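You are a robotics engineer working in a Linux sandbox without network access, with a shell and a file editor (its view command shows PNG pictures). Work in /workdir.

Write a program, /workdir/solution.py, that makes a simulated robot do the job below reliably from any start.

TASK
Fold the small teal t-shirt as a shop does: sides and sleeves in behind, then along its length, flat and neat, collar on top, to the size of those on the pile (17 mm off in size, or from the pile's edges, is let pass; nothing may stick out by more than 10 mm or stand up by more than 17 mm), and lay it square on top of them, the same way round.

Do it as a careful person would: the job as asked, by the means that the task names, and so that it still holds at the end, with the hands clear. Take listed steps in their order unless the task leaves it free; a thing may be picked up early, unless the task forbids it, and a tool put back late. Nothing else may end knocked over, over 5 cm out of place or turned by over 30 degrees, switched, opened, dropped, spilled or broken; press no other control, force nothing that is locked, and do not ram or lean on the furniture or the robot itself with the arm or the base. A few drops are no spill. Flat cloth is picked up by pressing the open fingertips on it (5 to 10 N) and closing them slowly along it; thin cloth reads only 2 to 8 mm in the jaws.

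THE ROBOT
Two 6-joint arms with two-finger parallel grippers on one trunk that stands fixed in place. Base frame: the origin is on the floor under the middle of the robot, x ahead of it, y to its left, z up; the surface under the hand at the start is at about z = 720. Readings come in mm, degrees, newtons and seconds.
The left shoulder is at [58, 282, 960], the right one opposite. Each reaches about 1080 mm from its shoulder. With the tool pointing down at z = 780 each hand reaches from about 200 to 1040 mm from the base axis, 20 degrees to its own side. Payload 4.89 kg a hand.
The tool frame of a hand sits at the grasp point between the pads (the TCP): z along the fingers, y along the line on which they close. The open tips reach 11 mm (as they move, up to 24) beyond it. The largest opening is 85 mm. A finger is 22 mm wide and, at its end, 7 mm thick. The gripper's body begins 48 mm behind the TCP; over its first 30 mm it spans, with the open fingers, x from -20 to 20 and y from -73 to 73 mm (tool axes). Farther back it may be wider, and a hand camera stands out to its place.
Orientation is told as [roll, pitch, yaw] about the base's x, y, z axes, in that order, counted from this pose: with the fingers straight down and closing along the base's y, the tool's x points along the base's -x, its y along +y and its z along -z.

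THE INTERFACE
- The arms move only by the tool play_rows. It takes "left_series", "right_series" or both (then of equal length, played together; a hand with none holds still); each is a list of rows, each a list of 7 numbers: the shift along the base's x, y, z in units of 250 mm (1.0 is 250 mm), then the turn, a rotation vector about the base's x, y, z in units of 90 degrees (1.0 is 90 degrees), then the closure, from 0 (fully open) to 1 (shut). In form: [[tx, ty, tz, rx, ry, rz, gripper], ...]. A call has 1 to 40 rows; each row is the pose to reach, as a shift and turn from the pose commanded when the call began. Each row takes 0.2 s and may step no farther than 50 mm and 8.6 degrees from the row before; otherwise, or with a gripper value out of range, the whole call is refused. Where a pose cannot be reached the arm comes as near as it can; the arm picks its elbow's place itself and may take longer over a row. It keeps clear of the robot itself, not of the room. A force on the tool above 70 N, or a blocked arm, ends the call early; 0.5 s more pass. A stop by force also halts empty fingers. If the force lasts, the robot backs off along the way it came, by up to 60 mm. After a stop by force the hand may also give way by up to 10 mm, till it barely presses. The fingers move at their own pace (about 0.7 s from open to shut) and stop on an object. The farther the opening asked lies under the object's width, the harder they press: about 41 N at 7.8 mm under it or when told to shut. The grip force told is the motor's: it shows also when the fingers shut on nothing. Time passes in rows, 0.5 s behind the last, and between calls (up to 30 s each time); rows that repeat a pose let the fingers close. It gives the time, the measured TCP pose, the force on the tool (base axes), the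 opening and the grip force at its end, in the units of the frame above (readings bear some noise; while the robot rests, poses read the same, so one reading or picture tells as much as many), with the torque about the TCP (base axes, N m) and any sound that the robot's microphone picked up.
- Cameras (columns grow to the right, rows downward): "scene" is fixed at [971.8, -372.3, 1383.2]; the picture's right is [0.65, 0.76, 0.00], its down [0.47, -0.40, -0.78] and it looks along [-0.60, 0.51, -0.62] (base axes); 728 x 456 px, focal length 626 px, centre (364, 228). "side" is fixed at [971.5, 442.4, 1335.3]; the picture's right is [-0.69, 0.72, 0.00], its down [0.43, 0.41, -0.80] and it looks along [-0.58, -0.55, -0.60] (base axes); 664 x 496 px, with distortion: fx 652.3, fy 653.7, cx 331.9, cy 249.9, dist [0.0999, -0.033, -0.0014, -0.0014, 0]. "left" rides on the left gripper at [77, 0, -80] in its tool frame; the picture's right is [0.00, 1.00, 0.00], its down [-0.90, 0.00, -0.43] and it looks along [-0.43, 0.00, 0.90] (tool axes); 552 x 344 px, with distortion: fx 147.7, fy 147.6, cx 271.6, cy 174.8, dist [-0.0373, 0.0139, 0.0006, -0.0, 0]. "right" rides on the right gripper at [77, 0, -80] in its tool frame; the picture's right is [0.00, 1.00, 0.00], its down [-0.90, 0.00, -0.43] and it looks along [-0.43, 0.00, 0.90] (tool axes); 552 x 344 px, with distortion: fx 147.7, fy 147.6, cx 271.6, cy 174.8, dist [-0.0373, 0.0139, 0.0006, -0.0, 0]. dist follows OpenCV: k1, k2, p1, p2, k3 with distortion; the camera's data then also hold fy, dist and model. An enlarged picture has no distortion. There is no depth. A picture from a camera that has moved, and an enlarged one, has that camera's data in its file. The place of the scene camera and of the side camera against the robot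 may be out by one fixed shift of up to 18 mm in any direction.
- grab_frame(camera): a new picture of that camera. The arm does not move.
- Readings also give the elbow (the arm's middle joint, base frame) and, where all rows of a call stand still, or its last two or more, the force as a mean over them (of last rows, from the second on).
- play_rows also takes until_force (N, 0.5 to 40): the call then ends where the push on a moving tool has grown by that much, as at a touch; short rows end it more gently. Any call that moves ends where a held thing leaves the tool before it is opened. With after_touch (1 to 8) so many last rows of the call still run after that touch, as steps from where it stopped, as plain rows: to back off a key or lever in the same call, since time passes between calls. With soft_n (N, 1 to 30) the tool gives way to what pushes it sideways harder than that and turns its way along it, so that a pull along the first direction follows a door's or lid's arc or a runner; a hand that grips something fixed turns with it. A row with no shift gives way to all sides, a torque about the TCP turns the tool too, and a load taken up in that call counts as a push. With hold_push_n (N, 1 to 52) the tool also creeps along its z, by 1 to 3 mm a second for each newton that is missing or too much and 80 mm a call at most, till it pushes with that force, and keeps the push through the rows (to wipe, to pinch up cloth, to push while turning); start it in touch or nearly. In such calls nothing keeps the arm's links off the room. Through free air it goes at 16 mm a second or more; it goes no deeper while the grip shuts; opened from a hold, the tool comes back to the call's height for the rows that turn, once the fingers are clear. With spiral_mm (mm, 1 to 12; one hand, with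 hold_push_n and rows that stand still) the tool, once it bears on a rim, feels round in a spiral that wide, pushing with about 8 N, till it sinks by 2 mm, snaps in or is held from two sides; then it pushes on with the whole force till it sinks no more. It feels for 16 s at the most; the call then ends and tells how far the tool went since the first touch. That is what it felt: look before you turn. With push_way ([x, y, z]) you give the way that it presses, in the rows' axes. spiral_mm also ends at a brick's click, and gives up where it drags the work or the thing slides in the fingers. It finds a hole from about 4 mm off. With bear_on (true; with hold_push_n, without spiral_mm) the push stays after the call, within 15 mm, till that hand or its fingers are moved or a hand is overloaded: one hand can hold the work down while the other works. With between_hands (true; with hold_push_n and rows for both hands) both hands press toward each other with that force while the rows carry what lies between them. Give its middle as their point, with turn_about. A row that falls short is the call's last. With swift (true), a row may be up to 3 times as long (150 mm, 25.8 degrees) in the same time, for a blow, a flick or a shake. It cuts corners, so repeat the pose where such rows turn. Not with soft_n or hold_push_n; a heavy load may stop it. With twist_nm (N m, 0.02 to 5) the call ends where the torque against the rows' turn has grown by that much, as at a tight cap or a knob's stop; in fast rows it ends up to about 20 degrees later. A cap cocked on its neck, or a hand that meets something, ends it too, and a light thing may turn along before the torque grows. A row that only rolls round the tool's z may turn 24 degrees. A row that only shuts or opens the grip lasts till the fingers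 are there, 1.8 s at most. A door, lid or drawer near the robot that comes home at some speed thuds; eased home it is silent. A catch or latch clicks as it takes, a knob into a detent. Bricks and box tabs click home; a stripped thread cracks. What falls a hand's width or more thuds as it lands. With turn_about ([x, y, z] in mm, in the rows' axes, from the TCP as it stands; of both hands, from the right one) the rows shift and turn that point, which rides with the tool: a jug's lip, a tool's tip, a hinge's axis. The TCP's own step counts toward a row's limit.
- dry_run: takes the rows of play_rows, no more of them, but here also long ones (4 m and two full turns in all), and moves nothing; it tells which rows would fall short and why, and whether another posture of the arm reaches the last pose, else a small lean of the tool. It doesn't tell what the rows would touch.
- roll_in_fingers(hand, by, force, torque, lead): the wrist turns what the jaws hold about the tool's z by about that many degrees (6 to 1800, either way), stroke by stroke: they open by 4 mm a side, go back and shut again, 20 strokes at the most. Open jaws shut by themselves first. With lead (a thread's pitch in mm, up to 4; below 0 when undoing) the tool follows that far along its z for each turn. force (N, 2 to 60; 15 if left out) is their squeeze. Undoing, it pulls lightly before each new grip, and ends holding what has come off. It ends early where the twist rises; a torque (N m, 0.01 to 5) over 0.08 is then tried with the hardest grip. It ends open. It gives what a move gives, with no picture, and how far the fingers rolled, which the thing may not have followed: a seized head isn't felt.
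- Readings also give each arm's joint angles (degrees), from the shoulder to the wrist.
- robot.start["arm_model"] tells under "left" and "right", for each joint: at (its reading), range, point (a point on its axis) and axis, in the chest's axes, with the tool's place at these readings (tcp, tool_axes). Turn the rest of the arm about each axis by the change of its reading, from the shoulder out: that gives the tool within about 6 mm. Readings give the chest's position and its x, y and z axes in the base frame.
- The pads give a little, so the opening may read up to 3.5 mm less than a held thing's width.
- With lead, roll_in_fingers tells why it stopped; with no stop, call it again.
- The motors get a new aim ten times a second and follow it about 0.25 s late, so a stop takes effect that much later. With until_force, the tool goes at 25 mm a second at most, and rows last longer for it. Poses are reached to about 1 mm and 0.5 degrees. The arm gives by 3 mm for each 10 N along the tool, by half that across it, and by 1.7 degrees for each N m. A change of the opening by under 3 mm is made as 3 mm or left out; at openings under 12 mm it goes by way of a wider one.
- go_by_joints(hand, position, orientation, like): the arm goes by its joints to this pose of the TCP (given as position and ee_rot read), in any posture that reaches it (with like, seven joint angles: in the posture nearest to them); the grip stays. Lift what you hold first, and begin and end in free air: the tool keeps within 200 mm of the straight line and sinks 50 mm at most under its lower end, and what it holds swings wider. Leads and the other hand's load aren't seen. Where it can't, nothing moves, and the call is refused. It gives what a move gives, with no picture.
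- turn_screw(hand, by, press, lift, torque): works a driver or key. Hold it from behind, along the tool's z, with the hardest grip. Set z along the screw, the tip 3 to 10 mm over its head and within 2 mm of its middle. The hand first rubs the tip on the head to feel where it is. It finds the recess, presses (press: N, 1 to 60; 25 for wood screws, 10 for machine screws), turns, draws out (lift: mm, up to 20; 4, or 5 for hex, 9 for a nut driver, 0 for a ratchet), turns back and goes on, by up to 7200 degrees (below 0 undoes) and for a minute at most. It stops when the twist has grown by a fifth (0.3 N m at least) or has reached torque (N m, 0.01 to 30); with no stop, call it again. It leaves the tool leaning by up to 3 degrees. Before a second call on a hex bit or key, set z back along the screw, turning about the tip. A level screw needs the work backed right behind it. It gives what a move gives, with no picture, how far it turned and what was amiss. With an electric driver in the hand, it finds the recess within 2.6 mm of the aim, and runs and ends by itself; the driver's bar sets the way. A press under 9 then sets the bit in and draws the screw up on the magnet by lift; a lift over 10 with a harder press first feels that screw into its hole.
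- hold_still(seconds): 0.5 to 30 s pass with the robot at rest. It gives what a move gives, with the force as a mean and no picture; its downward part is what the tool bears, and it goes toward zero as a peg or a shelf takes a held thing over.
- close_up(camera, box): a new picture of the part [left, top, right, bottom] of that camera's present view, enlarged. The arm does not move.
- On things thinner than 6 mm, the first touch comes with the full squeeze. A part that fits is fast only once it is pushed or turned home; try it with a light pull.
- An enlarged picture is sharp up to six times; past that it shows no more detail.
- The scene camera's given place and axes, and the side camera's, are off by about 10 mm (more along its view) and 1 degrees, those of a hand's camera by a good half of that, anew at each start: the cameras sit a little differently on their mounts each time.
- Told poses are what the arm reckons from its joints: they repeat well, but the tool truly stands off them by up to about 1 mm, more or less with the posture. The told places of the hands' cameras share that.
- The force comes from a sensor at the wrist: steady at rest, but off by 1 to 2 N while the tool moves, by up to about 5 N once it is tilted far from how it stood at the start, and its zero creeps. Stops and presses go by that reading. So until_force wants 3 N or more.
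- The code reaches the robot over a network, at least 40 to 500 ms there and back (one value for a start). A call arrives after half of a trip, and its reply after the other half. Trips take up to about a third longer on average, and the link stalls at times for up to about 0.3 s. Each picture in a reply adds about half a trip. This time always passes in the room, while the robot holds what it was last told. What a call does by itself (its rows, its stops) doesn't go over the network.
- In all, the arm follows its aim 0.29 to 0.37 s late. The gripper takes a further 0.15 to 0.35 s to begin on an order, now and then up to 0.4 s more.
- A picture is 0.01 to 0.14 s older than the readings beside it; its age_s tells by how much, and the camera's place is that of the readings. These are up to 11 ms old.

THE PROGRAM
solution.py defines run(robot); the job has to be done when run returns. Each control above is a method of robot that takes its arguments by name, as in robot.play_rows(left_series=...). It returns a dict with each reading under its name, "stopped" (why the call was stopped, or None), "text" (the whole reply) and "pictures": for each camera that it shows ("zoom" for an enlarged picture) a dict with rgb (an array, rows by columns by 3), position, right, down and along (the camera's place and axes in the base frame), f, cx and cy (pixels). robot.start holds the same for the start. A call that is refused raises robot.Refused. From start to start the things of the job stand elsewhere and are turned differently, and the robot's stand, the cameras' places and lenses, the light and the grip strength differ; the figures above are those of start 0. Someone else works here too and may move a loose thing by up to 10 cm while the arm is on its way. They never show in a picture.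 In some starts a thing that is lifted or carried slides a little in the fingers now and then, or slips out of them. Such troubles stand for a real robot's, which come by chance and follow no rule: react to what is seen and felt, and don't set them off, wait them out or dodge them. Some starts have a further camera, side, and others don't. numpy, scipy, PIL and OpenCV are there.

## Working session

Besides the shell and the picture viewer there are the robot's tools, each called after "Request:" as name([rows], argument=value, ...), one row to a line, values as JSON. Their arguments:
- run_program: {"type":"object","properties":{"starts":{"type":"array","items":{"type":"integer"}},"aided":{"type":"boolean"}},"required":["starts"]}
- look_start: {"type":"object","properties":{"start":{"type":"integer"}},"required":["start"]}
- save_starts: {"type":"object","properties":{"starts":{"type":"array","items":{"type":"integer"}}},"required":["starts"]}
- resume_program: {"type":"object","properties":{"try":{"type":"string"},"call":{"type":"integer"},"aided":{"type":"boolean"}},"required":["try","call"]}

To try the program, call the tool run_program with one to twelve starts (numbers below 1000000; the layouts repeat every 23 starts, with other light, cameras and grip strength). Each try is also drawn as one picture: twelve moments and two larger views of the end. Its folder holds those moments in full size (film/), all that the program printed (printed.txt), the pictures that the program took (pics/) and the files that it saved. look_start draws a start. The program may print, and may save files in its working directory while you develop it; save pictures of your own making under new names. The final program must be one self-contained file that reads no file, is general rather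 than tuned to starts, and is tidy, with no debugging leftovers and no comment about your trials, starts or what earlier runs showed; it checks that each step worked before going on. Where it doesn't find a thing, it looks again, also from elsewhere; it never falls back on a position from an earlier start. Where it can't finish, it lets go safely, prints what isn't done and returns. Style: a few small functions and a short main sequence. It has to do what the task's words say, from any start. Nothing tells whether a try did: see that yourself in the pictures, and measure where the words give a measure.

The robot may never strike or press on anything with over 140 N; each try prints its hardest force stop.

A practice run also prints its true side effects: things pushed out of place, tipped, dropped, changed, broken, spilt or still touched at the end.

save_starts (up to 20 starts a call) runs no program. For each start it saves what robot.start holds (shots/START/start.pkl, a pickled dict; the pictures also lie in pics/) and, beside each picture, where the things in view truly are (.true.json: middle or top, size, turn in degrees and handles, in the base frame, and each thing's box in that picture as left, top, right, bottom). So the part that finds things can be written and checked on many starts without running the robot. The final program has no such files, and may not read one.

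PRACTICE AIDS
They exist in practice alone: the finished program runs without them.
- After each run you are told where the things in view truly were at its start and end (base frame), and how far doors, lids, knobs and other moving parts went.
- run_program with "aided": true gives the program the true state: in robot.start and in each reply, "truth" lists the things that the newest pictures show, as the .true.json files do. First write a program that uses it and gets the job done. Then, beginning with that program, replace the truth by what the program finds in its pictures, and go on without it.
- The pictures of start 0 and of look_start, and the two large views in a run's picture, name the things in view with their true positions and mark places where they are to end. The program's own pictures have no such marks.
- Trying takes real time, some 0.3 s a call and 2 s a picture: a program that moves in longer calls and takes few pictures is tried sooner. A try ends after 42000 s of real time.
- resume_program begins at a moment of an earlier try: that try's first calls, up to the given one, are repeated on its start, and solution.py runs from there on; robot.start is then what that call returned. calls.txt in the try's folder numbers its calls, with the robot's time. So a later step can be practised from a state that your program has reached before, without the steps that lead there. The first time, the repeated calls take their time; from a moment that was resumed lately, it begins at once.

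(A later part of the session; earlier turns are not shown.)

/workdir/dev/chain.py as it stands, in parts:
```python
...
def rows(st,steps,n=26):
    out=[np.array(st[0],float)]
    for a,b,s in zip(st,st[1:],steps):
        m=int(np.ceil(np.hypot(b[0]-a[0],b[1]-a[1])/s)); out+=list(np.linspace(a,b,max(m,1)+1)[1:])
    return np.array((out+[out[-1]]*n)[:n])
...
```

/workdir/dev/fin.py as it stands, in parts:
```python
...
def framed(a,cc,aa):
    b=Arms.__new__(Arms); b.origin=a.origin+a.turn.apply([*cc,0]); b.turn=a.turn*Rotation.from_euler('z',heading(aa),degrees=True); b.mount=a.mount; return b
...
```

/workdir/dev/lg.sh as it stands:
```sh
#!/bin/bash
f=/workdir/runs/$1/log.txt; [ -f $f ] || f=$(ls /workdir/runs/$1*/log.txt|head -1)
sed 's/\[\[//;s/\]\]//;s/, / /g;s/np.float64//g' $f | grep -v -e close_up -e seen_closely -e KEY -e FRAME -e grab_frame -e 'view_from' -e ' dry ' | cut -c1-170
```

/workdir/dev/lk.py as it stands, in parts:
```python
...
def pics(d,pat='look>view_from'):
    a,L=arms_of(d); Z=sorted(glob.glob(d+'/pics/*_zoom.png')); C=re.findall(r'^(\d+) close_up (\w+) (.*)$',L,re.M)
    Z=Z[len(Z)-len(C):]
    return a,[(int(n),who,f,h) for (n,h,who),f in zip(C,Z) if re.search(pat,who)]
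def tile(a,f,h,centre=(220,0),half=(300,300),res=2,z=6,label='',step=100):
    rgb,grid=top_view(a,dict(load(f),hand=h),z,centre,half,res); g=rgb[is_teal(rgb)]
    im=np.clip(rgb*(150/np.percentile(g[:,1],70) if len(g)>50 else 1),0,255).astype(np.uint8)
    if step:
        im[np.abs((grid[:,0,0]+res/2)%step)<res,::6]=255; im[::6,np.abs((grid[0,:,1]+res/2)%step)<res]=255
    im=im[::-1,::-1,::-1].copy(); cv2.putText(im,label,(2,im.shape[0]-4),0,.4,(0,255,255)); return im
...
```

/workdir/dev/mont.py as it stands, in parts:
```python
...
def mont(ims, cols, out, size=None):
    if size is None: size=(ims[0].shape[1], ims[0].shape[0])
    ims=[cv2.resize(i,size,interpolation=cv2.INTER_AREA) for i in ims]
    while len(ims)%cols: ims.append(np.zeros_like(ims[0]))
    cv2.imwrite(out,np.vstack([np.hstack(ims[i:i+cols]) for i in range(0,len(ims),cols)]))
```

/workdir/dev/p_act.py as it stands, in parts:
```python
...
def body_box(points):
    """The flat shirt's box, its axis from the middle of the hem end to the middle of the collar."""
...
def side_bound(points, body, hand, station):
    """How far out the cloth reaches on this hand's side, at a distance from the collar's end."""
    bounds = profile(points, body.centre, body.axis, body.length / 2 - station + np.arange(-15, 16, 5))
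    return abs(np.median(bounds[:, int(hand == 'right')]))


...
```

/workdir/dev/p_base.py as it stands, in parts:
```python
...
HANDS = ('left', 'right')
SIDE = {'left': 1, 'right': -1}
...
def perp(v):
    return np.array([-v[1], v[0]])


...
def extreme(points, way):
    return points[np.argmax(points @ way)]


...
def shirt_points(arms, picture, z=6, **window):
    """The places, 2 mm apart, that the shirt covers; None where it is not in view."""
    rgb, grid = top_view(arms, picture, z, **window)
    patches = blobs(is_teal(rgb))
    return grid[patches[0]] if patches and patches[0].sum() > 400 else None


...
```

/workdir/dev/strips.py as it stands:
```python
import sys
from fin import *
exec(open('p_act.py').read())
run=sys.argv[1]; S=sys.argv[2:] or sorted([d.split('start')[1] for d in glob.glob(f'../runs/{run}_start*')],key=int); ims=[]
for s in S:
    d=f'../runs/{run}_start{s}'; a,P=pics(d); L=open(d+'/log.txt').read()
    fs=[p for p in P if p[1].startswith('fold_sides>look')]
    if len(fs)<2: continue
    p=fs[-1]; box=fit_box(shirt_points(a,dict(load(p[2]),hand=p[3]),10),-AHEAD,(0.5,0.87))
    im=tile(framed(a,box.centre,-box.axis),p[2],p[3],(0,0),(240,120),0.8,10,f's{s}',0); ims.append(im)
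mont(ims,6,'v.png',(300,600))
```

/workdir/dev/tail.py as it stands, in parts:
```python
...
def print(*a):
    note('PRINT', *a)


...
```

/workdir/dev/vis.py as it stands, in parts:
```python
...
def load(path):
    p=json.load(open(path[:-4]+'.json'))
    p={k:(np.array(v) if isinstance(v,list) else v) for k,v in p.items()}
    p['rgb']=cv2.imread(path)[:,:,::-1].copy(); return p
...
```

View /workdir/dev/v.png

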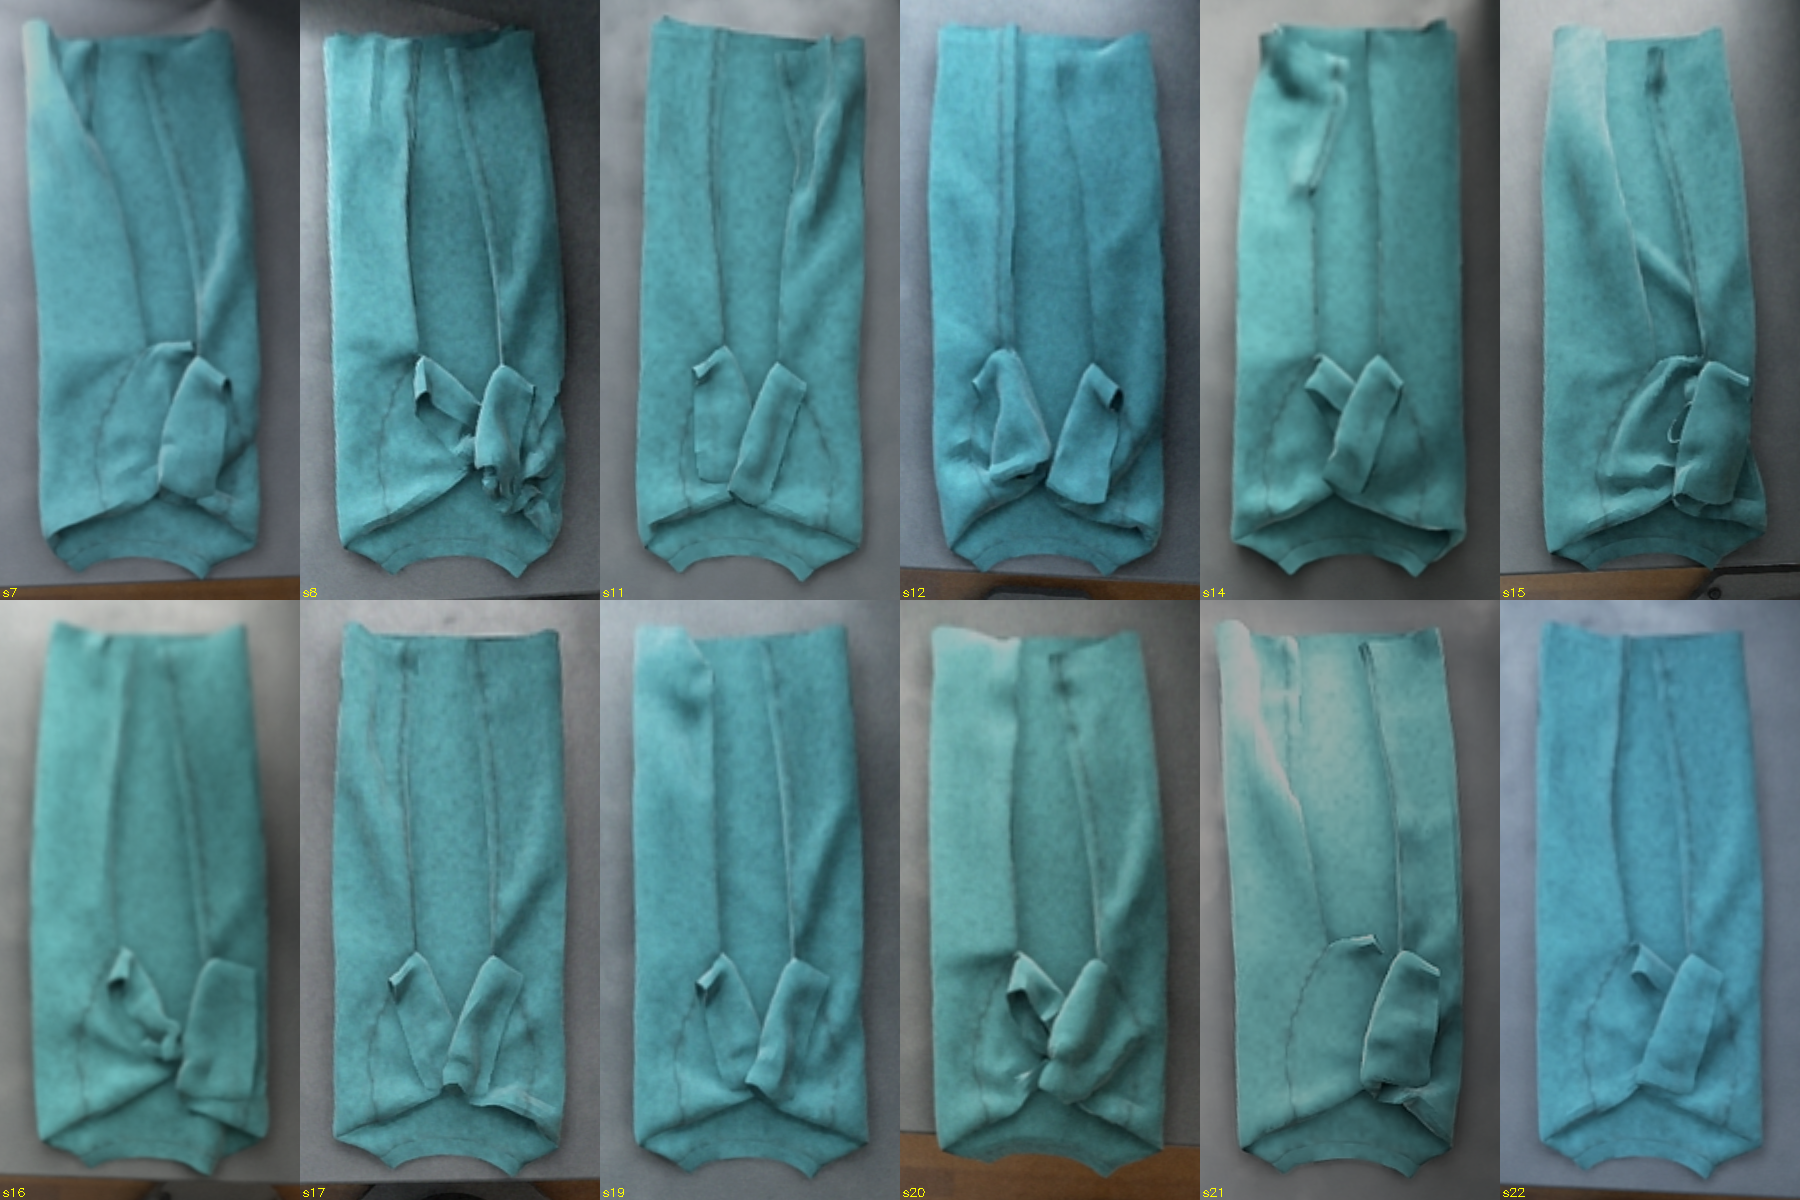

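```bash
cd /workdir/dev; cat > stg.py <<'P'
import sys
from fin import *
exec(open('p_act.py').read())
run=sys.argv[1]; S=sys.argv[2:]; ims=[]
for s in S:
    d=f'../runs/{run}_start{s}'; a,P=pics(d); L=open(d+'/log.txt').read()
    sp=[p for p in P if p[1].startswith('spread>look')][-1]; body=body_box(shirt_points(a,dict(load(sp[2]),hand=sp[3]),6))
    for p in [sp]+[p for p in P if 'fold_side' in p[1]][:3]:
        ims.append(tile(framed(a,body.centre,-body.axis),p[2],p[3],(0,0),(240,255),1.15,6,f's{s}',0))
mont(ims,4,'v.png',(444,418))
P
python3 stg.py 018 7 15 21 17; for s in 7 21 17; do ./lg.sh 018_start$s | sed -n '/= body/,/= body/p' | head -32 | cut -c1-150; done
```

```text
   = body Box(centre=array([227.429 -31.175]) axis=array([-1.    -0.009]) length=(446.46126669469675) width=(322.36869843972664)) left 89.1
   = side_bound 158.6090788873917
61 [4310s t=146.1] fold_sides>fold_side>fold_side>pinch>approach l[409 126 110 1 0 -2] F[-0.6 0.2 0.2] w32.0 r[250 -385 300 0 0 0] F[0.0 0.2 0.1] w85.
63 [4329s t=148.1] fold_sides>fold_side>fold_side>pinch l[410 125 1 1 0 -2] F[-0.9 0.6 3.9] w32.0  
      T 444 128 12] [439 -197 5] [73 -208 3] [109 180 12 neck [19 -32 2] open 0.95 top 743.0
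64 [4379s t=150.1] fold_sides>fold_side>fold_side>pinch l[409 111 16 1 0 -2] F[-0.2 -0.1 0.0] w2.6  
      T 444 115 18] [440 -197 5] [73 -208 3] [115 182 12 neck [22 -28 2] open 0.93 top 748.0
65 [4449s t=152.7] fold_side>fold_side>turn_over l[407 1 17 1 10 22] F[-0.3 0.2 0.1] w2.6  
      T 441 -1 27] [440 -197 5] [73 -208 3] [157 176 11 neck [30 -20 2] open 0.82 top 755.0
66 [4486s t=155.0] fold_sides>fold_side>fold_side>let_go l[406 -33 87 0 14 20] F[-0.5 0.4 0.3] w28.5  
      T 437 -3 13] [440 -197 5] [73 -208 3] [155 178 11 neck [30 -20 2] open 0.84 top 752.0
69 [4506s t=161.3] fold_sides>fold_side>fold_side>pinch>approach l[158 186 109 0 0 -3] F[-0.5 -0.2 0.4] w31.7 r[250 -385 300 0 0 0] F[-0.3 0.4 0.1] w8
71 [4535s t=163.3] fold_sides>fold_side>fold_side>pinch l[159 187 1 0 0 -3] F[-0.1 0.9 4.1] w31.7  
      T 437 -3 13] [440 -197 5] [73 -208 3] [155 178 1 neck [30 -20 2] open 0.84 top 752.0
72 [4591s t=165.3] fold_sides>fold_side>fold_side>pinch l[159 177 16 1 0 -3] F[-0.6 0.0 -0.4] w3.2  
      T 437 -3 13] [440 -197 5] [73 -208 3] [155 177 15 neck [30 -20 2] open 0.84 top 753.0
73 [4664s t=168.1] fold_side>fold_side>turn_over l[109 -43 25 1 0 0] F[-0.4 0.4 0.4] w3.2  
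      T 436 -4 14] [440 -197 5] [73 -208 3] [105 -43 23 neck [28 -23 2] open 0.72 top 764.0
   = side_bound 107.45393684775638
75 [4745s t=170.4] fold_sides>fold_side>fold_side l[109 -81 24 0 0 45] F[-0.9 1.1 0.4] w2.9  
      T 434 -8 16] [440 -197 5] [73 -208 3] [106 -80 23 neck [25 -26 2] open 0.69 top 766.0
76 [4806s t=172.6] fold_sides>fold_side>fold_side>let_go l[110 -115 95 0 0 45] F[-0.6 0.8 0.5] w28.2  
      T 434 -7 16] [440 -197 5] [73 -208 3] [107 -83 18 neck [25 -26 2] open 0.69 top 753.0
   = side_bound 85.51417458112947
   = side_bound 83.16874199212559
   = side_bound 80.82330940312173
   = body Box(centre=array([227.429 -31.175]) axis=array([-1.    -0.009]) length=(446.46126669469675) width=(322.36869843972664)) right 92.1
   = body Box(centre=array([276.      7.231]) axis=array([-0.999 -0.036]) length=(443.0) width=(318.0)) left 88.5
   = side_bound 156.57330780988747
61 [4154s t=149.7] fold_sides>fold_side>fold_side>pinch>approach l[420 167 109 2 0 -2] F[0.7 0.1 0.7] w32.0 r[250 -385 301 0 0 0] F[0.2 -0.7 -0.2] w85
63 [4171s t=151.8] fold_sides>fold_side>fold_side>pinch l[420 169 0 2 0 -2] F[0.6 0.8 2.7] w32.0  
64 [4225s t=153.8] fold_sides>fold_side>fold_side>pinch l[421 155 16 2 0 -2] F[1.2 0.1 0.1] w2.0  
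      T 485 170 16] [495 -139 9] [129 -151 1] [152 228 17 neck [70 6 2] open 0.92 top 746.0
65 [4297s t=156.7] fold_side>fold_side>turn_over l[420 56 16 2 -1 25] F[1.2 -0.3 1.3] w2.0  
      T 485 53 14] [495 -139 8] [129 -151 1] [195 223 16 neck [76 13 2] open 0.83 top 749.0
66 [4328s t=158.8] fold_sides>fold_side>fold_side>let_go l[421 22 86 2 -1 25] F[1.3 -0.2 0.8] w28.1  
      T 485 53 14] [495 -139 9] [129 -151 1] [194 223 16 neck [76 13 2] open 0.83 top 749.0
69 [4344s t=165.9] fold_sides>fold_side>fold_side>pinch>approach l[196 228 109 2 0 -3] F[0.6 0.1 1.3] w32.0 r[250 -385 301 0 0 0] F[0.5 -1.1 -0.5] w85
71 [4372s t=168.0] fold_sides>fold_side>fold_side>pinch l[199 228 1 2 0 -3] F[1.1 0.3 5.0] w32.5  
      T 485 53 14] [495 -139 9] [129 -151 1] [195 227 14 neck [76 13 2] open 0.83 top 749.0
72 [4439s t=170.0] fold_sides>fold_side>fold_side>pinch l[199 218 16 2 0 -3] F[0.7 0.2 1.2] w3.6  
      T 485 53 14] [495 -139 9] [129 -151 1] [199 218 32 neck [76 13 2] open 0.83 top 752.0
73 [4527s t=173.1] fold_side>fold_side>turn_over l[156 -12 23 2 0 0] F[0.7 0.2 0.9] w3.6  
      T 484 50 15] [495 -139 9] [129 -151 1] [155 -13 39 neck [70 6 2] open 0.73 top 759.0
   = side_bound 99.89699810069877
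75 [4600s t=175.5] fold_sides>fold_side>fold_side l[157 -37 24 2 -2 45] F[1.3 -0.4 1.2] w3.2  
      T 486 50 15] [495 -139 9] [129 -151 1] [156 -48 34 neck [69 5 2] open 0.71 top 759.0
76 [4640s t=177.5] fold_sides>fold_side>fold_side>let_go l[159 -71 94 2 -2 45] F[1.0 -0.7 1.7] w28.4  
      T 486 50 15] [495 -139 9] [129 -151 1] [159 -60 13 neck [69 5 2] open 0.71 top 749.0
   = side_bound 89.3103825365593
   = side_bound 87.87589916540708
   = side_bound 86.44141579425484
   = body Box(centre=array([276.      7.231]) axis=array([-0.999 -0.036]) length=(443.0) width=(318.0)) right 88.9
   = body Box(centre=array([227.623   4.032]) axis=array([-1.     0.015]) length=(438.91550793715504) width=(318.37856552355896)) left 89.2
   = side_bound 157.60617471364162
61 [3973s t=141.1] fold_sides>fold_side>fold_side>pinch>approach l[394 156 110 -1 0 -2] F[-0.4 0.0 -0.2] w32.6 r[250 -385 300 0 0 0] F[-0.1 0.1 0.1] w
63 [3994s t=143.0] fold_sides>fold_side>fold_side>pinch l[395 157 1 -1 0 -2] F[-0.1 0.2 2.0] w32.6  
64 [4049s t=145.0] fold_sides>fold_side>fold_side>pinch l[394 143 17 -1 0 -2] F[-0.3 -0.4 -0.8] w1.9  
      T 439 153 12] [439 -166 6] [71 -182 2] [91 205 8 neck [20 5 2] open 0.92 top 746.0
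65 [4100s t=147.1] fold_side>fold_side>turn_over l[389 44 16 -1 0 25] F[-0.4 -1.8 -0.5] w1.9  
      T 438 44 17] [439 -166 6] [71 -182 2] [122 202 8 neck [21 8 2] open 0.83 top 750.0
66 [4128s t=149.2] fold_sides>fold_side>fold_side>let_go l[388 9 86 -1 0 25] F[0.1 -2.0 -0.8] w28.1  
      T 436 44 16] [439 -166 6] [71 -182 2] [122 202 8 neck [21 8 2] open 0.84 top 750.0
69 [4145s t=155.5] fold_sides>fold_side>fold_side>pinch>approach l[136 201 110 -1 0 -3] F[-0.1 -0.5 -0.6] w32.6 r[250 -385 301 0 0 0] F[0.3 0.6 0.0] w
71 [4173s t=157.4] fold_sides>fold_side>fold_side>pinch l[136 199 2 -1 0 -3] F[-1.6 -0.6 7.5] w32.6  
      T 436 44 16] [439 -166 6] [71 -182 2] [120 200 9 neck [21 8 2] open 0.84 top 750.0
72 [4226s t=159.4] fold_sides>fold_side>fold_side>pinch l[136 189 17 -1 0 -3] F[-0.6 0.4 -0.5] w4.1  
      T 436 45 17] [439 -166 6] [71 -182 2] [119 191 23 neck [21 8 2] open 0.84 top 751.0
73 [4284s t=161.8] fold_side>fold_side>turn_over l[100 19 25 -1 0 0] F[0.2 -0.8 -0.6] w4.1  
      T 435 35 16] [439 -166 6] [71 -182 1] [84 20 32 neck [20 6 2] open 0.74 top 759.0
   = side_bound 93.67323660444103
75 [4348s t=163.9] fold_sides>fold_side>fold_side l[100 8 24 -1 1 45] F[0.5 -2.3 -1.7] w3.7  
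      T 435 34 16] [439 -166 6] [71 -182 1] [83 6 28 neck [20 6 2] open 0.74 top 755.0
76 [4396s t=166.0] fold_sides>fold_side>fold_side>let_go l[99 -26 95 -1 1 45] F[1.1 -2.6 -1.9] w27.8  
      T 435 34 16] [439 -166 6] [71 -182 1] [81 5 22 neck [20 6 2] open 0.74 top 749.0
   = side_bound 94.73928160078384
   = side_bound 95.25710374627056
   = side_bound 93.95791861726232
   = body Box(centre=array([227.623   4.032]) axis=array([-1.     0.015]) length=(438.91550793715504) width=(318.37856552355896)) right 86.4
```

View /workdir/dev/v.png

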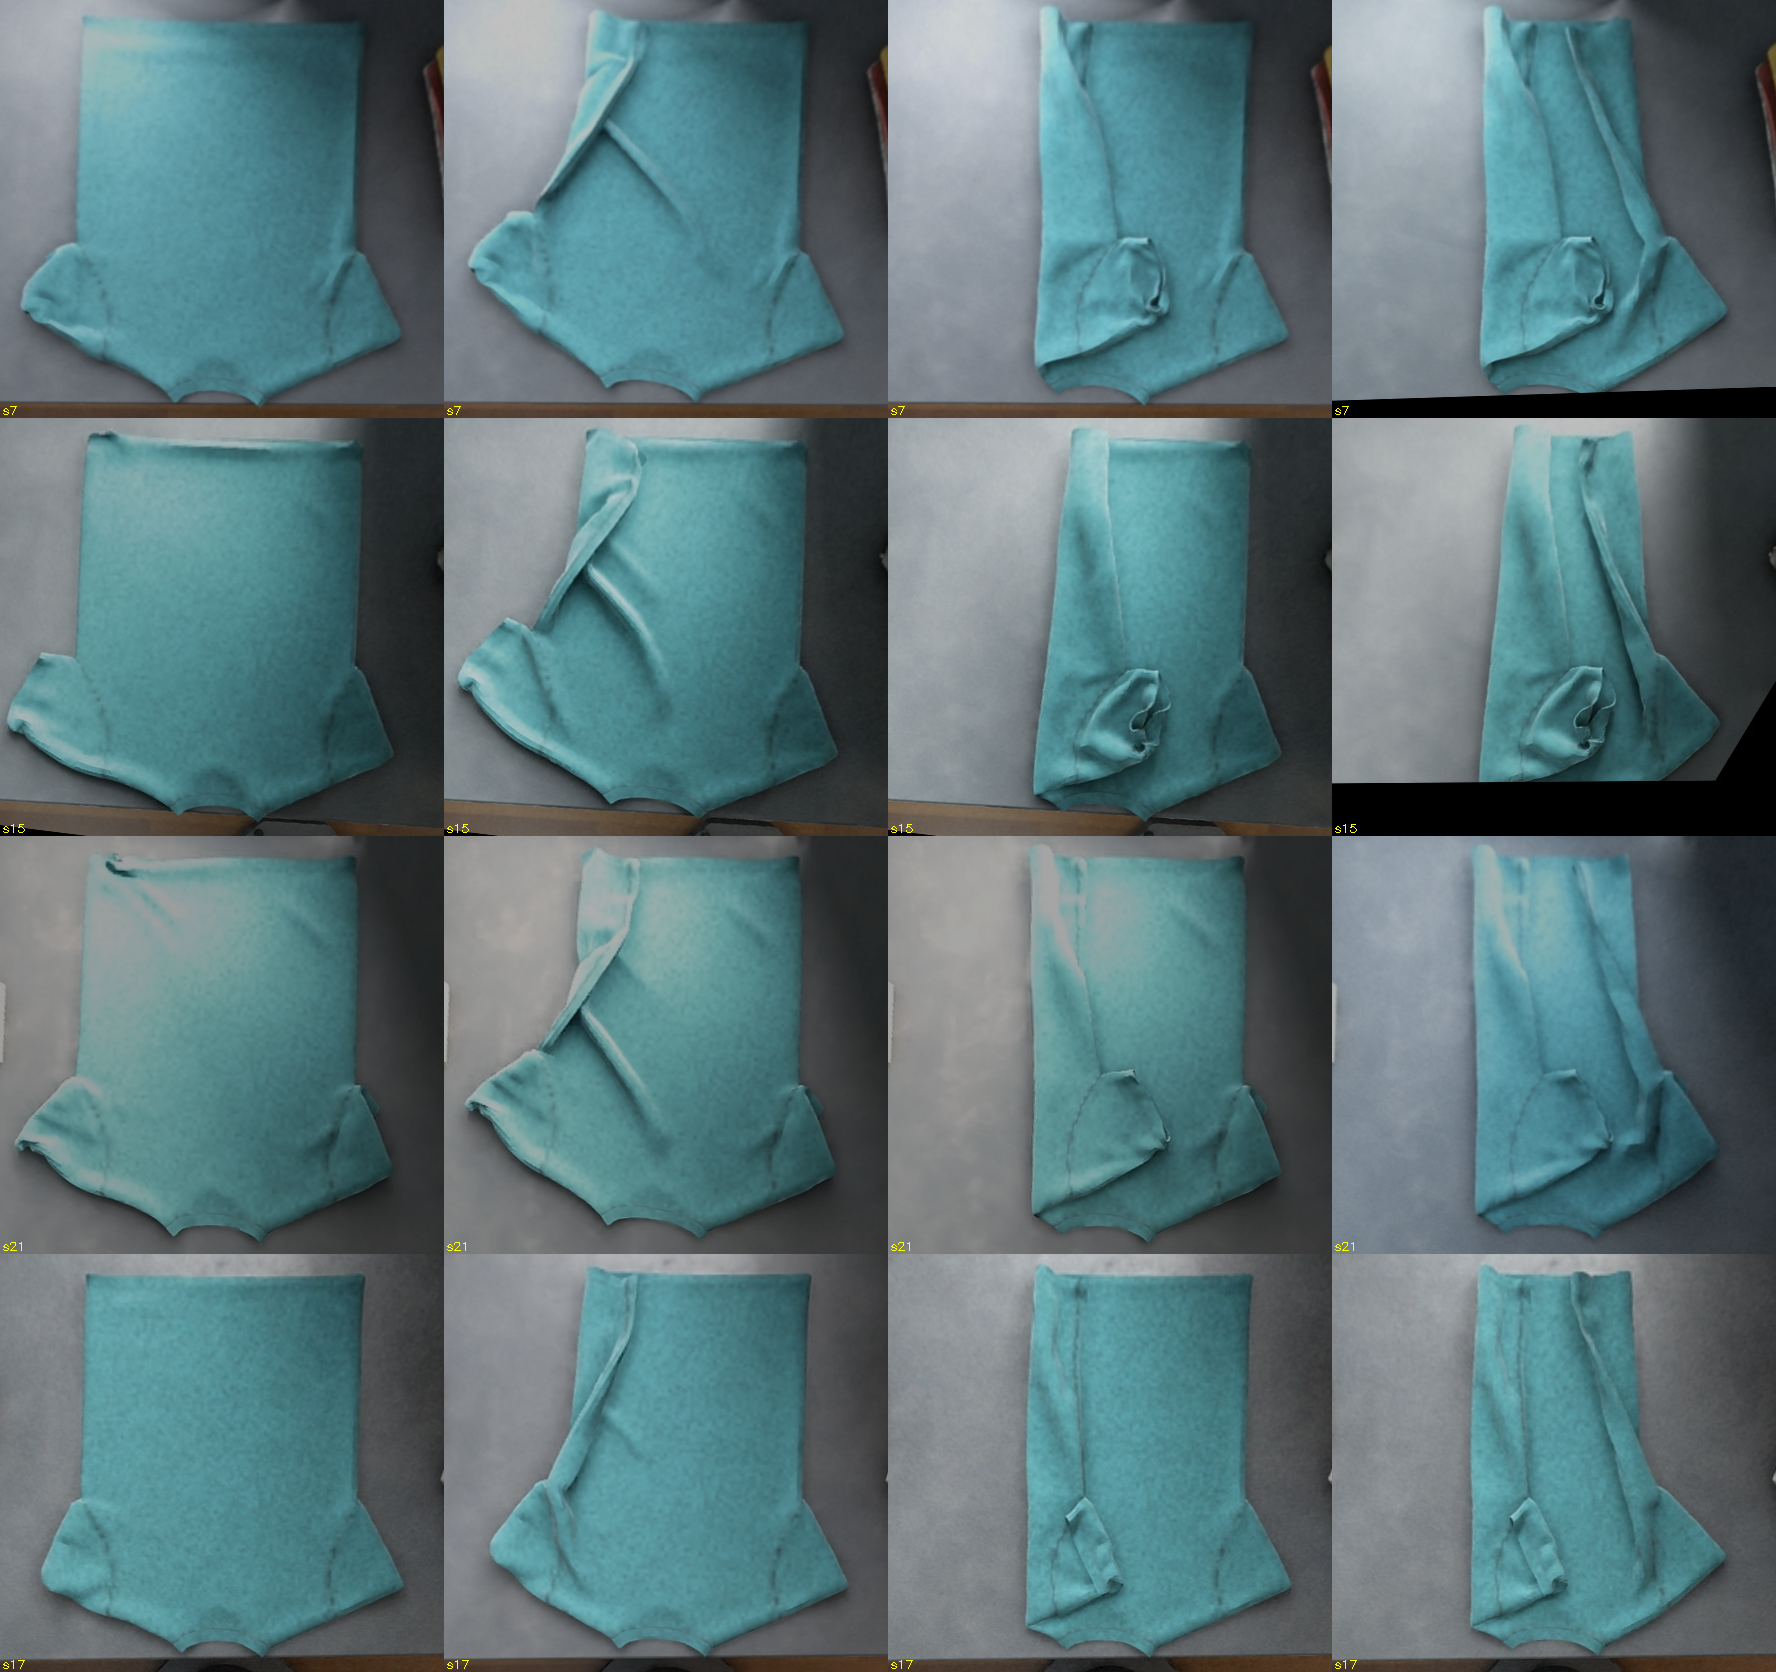

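```bash
cd /workdir/dev; python3 strips.py 017; for s in 0 1 2 3 4 5 6 9 13 18 19; do echo s$s $(grep KEY ../runs/017_start$s/log.txt | cut -d')' -f2); done
```

```text
s0 {}
s1 {'station': 100}
s2 {'station': 130}
s3 {'station': 160}
s4 {'sleeve_station': 338}
s5 {'sleeve_station': 362}
s6 {'edge_arc': 62}
s9 {}
s13 {'narrower': 12}
s18 {}
s19 {'station': 130, 'sleeve_station': 362, 'narrower': 12}
```

View /workdir/dev/v.png

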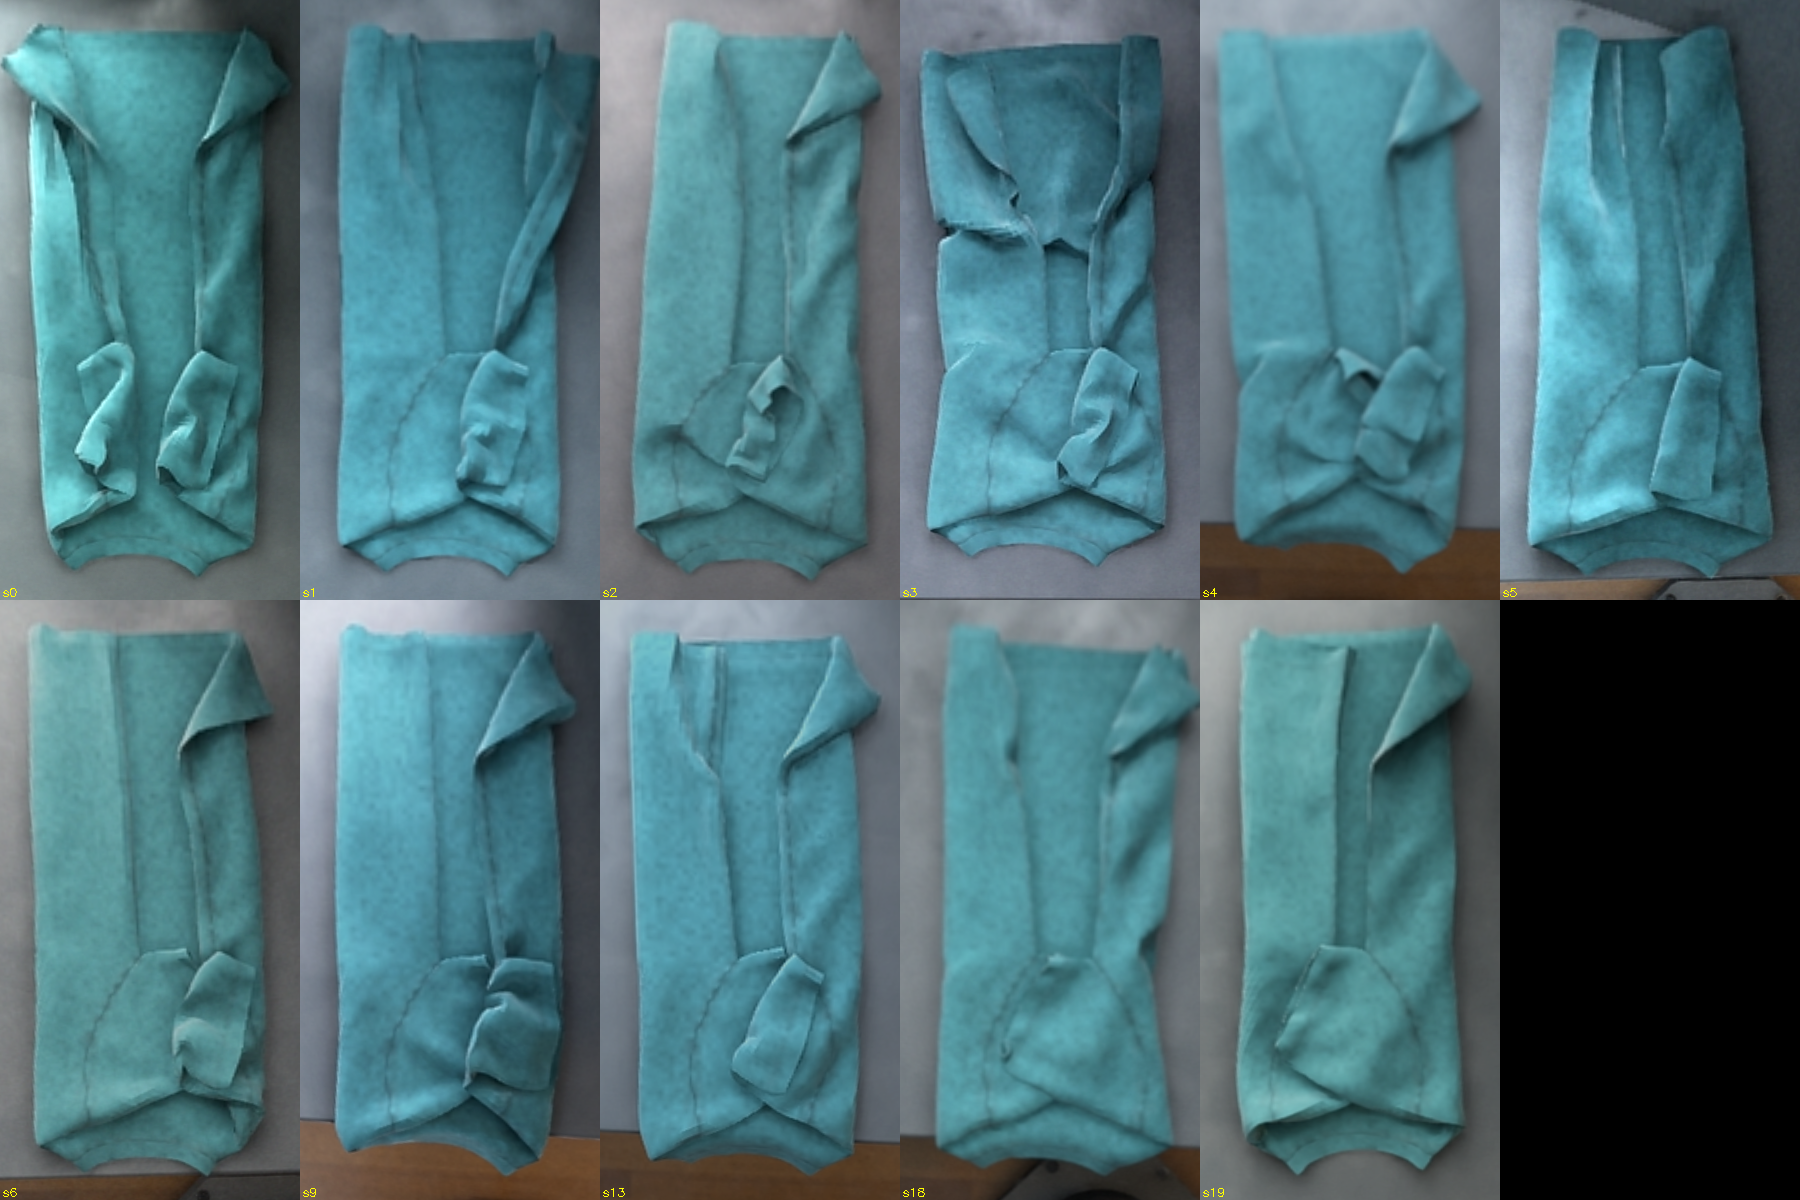

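```bash
cd /workdir/dev; cat > sl.py <<'P'
import sys
from fin import *
exec(open('p_act.py').read())
run=sys.argv[1]; S=sys.argv[2:] or sorted([d.split('start')[1] for d in glob.glob(f'../runs/{run}_start*')],key=int); ims=[]; rows=[]
for s in S:
    d=f'../runs/{run}_start{s}'; a,P=pics(d); L=open(d+'/log.txt').read()
    fs=[p for p in P if 'fold_side' in p[1]]
    if len(fs)<4: continue
    pts=lambda p,z:shirt_points(a,dict(load(p[2]),hand=p[3]),z)
    flat=pts([p for p in P if p[1].startswith('spread>look')][-1],6); body=body_box(flat)
    for k,h in enumerate(HANDS):
        out=-perp(body.axis)*SIDE[h]; so=lambda p:(body.length/2-(p-body.centre)@body.axis,(p-body.centre)@out)
        tip=lambda c:extreme(c[(c-body.centre)@body.axis>0.05*body.length],out)
        n=int(re.search(r'^(\d+) grab_frame %s .*wide'%h,L,re.M)[1]); hp=lambda n:np.array(list(map(float,re.search(r'^%d \[.*?[lr]\[(\S+) (\S+) '%n,L,re.M).groups())))
        f=sorted(glob.glob(d+f'/pics/*_{h}.png')); f=[x for x in f if not x.endswith(f'000_{h}.png')][-1]; w=dict(load(f),hand=h)
        near=shirt_points(a,w,centre=body.centre+body.axis*(body.length/2-160)+out*90,half=(170,70),res=1.0)
        done=pts(fs[2*k+1],10); sb=lambda c,st:side_bound(c,body,h,st)
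        rows.append((h,'s%-3s%s flat %3d %3d | moved %3d %3d | pinch %3d %3d | t1 %3d %4d t2 %3d %4d | wide %3d %3d %3d | end %3d %3d %3d %3d %3d'%(s,h[0],*so(tip(flat)),*so(tip(pts(fs[2*k],6))),*so(hp(n-3)),*so(hp(n-1)),*so(hp(n+1)),*[sb(near,x) for x in(85,150,220)],*[sb(done,x) for x in(85,150,220,300,400)])))
        if len(ims)<12: ims.append(tile(framed(a,body.centre,-body.axis),f,h,(-30,0),(200,150),1.0,6,f's{s}{h[0]}',0))
for h in HANDS: print('\n'.join(r[1] for r in rows if r[0]==h))
mont(ims,6,'v.png',(300,400))
P
python3 sl.py 017; python3 sl.py 018
```

```text
s0  l flat  87 208 | moved 124 197 | pinch 130 186 | t1  91    9 t2  92    9 | wide  85  86  85 | end  83  86  90  87 105
s1  l flat 116 242 | moved 168 223 | pinch 169 217 | t1  91  -21 t2  92  -52 | wide 101  97  87 | end  89  81  79  77  71
s2  l flat 108 223 | moved 167 199 | pinch 167 195 | t1  91    3 t2  91  -15 | wide  95  94  90 | end  94  89  84  76  68
s3  l flat 101 235 | moved 195 169 | pinch 202 173 | t1  92   30 t2  91  -39 | wide 125 105  83 | end  90  80  79  82  87
s4  l flat 111 241 | moved 175 212 | pinch 175 209 | t1 102  -10 t2 100  -45 | wide 103  90  84 | end  87  81  83  82  82
s5  l flat 104 241 | moved 173 209 | pinch 178 206 | t1  76   -4 t2  76  -22 | wide  97  89  88 | end  93  83  75  70  55
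s6  l flat  98 224 | moved 160 205 | pinch 164 202 | t1  92   -1 t2  92  -27 | wide 100  96  92 | end  87  84  82  81  78
s9  l flat 110 241 | moved 178 209 | pinch 180 200 | t1  90   -8 t2  92  -44 | wide 102  97  94 | end  85  82  83  80  74
s13 l flat  97 232 | moved 157 195 | pinch 158 187 | t1  90    2 t2  90  -46 | wide 107 103 100 | end  79  77  79  79  79
s18 l flat  99 230 | moved 155 213 | pinch 157 208 | t1  91  -10 t2  91  -34 | wide  99  97  94 | end  87  84  84  85  84
s19 l flat  98 239 | moved 177 204 | pinch 178 199 | t1  77   -8 t2  78  -34 | wide  96  88  84 | end  84  77  76  75  74
s0  r flat  78 197 | moved 114 190 | pinch 113 181 | t1  90   22 t2  90   22 | wide  89  94  69 | end  88  93  95  94 116
s1  r flat  90 194 | moved 114 194 | pinch 114 187 | t1  91   21 t2  92   22 | wide  92  90  21 | end  90  91  93 109 133
s2  r flat  85 214 | moved 137 187 | pinch 140 181 | t1  91   15 t2  91  -13 | wide 102  97  95 | end  93  90  88  87 103
s3  r flat  85 208 | moved 130 188 | pinch 130 182 | t1  91   24 t2  91   13 | wide  97  94  91 | end  97  95  93  96 105
s4  r flat  73 197 | moved 110 186 | pinch 111 182 | t1 101   23 t2 102   13 | wide  94 101  98 | end  95  99 103 101 105
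s5  r flat  71 195 | moved 111 192 | pinch 111 188 | t1  76   24 t2  75   10 | wide 101  95  95 | end  97  96  97  95  92
s6  r flat  74 187 | moved 104 185 | pinch 104 180 | t1  91   30 t2  91   26 | wide  95  66  66 | end  96  99  99  94  99
s9  r flat  71 176 | moved  94 174 | pinch  93 170 | t1  91   35 t2  91   23 | wide  95 101  79 | end  92  97  99  97  99
s13 r flat  81 209 | moved 117 199 | pinch 117 192 | t1  90   13 t2  90    0 | wide  98 101  99 | end  97 100 102 100 105
s18 r flat  94 223 | moved 136 218 | pinch 137 212 | t1  92   -3 t2  92  -27 | wide 105  91  86 | end  94  84  93  97 107
s19 r flat  94 214 | moved 139 199 | pinch 140 190 | t1  77   11 t2  77  -21 | wide 107  99  95 | end  91  88  93  90 101
s7  l flat 107 227 | moved 154 223 | pinch 155 218 | t1 104  -11 t2 104  -49 | wide 106 101  96 | end  84  80  75  79  76
s8  l flat 118 215 | moved 168 207 | pinch 161 207 | t1 108    7 t2 109  -26 | wide 105 102  98 | end  96  92  88  86  82
s11 l flat  91 207 | moved 121 202 | pinch 132 193 | t1  90   11 t2  90   -3 | wide  96  93  69 | end  92  91  89  88  86
s12 l flat 100 204 | moved 133 194 | pinch 134 186 | t1  97   22 t2  97    6 | wide  97  98  89 | end  96  96  95  96  87
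s14 l flat 105 213 | moved 135 208 | pinch 133 206 | t1 101    8 t2 101  -22 | wide 104 103  99 | end  93  91  91  91  80
s15 l flat 105 244 | moved 155 236 | pinch 170 208 | t1 101  -22 t2 102  -44 | wide  99  92  82 | end  84  76  67  59  44
s16 l flat 106 214 | moved 133 201 | pinch 135 198 | t1 102   14 t2 103  -11 | wide 103 104 101 | end  98  98  97  94  84
s17 l flat  94 206 | moved 124 200 | pinch 124 193 | t1  91   13 t2  91    2 | wide  93  93  91 | end  94  93  95  92  85
s19 l flat  90 212 | moved 123 208 | pinch 128 200 | t1  86    8 t2  86   -1 | wide  94  93  90 | end  93  90  89  87  83
s20 l flat 100 221 | moved 144 210 | pinch 143 210 | t1  97    5 t2  97  -28 | wide 105 102  96 | end  93  93  93  92  87
s21 l flat 103 234 | moved 148 226 | pinch 151 222 | t1 100  -15 t2 101  -40 | wide  99  98  95 | end  87  85  85  88  57
s22 l flat 117 234 | moved 152 218 | pinch 151 210 | t1 109   -7 t2 109  -32 | wide 100 103  96 | end  91  90  89  87  83
s7  r flat  86 204 | moved 108 198 | pinch 109 191 | t1  83   22 t2  83   20 | wide  93  61  61 | end  93  97 100  98  89
s8  r flat  96 188 | moved 110 172 | pinch 110 163 | t1  76   38 t2  76   38 | wide  84  83  83 | end  87  91  97  95  91
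s11 r flat  83 210 | moved 117 207 | pinch 118 197 | t1  80    5 t2  79   -8 | wide  94  89  86 | end  91  86  88  87  85
s12 r flat  79 194 | moved 108 188 | pinch 108 184 | t1  76   17 t2  76    1 | wide  92  67  67 | end  88  90  92  92  86
s14 r flat  91 217 | moved 130 208 | pinch 130 191 | t1  86    4 t2  87    0 | wide  90  87  85 | end  90  86  86  84  80
s15 r flat  81 195 | moved 113 189 | pinch 114 182 | t1  78   33 t2  78   33 | wide  90  79  79 | end  88  94 100 102  97
s16 r flat  78 180 | moved 107 173 | pinch 107 168 | t1  76   35 t2  76   20 | wide  93  75  75 | end  88  90  91  87  79
s17 r flat  77 208 | moved 106 195 | pinch 108 190 | t1  74   11 t2  74    1 | wide  90  89  88 | end  91  90  93  89  88
s19 r flat  83 208 | moved 117 199 | pinch 117 190 | t1  78   14 t2  79    3 | wide  93  91  68 | end  92  92  95  93  87
s20 r flat  84 198 | moved 111 190 | pinch 111 177 | t1  80   28 t2  80    1 | wide  99  72  72 | end  91  93  96  91  82
s21 r flat  85 195 | moved 103 189 | pinch 103 183 | t1  81   25 t2  81   18 | wide  91  71  71 | end  94  96  98  97  90
s22 r flat  83 200 | moved 112 192 | pinch 113 182 | t1  79   14 t2  80   -8 | wide  96  68  68 | end  87  88  91  87  79
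```

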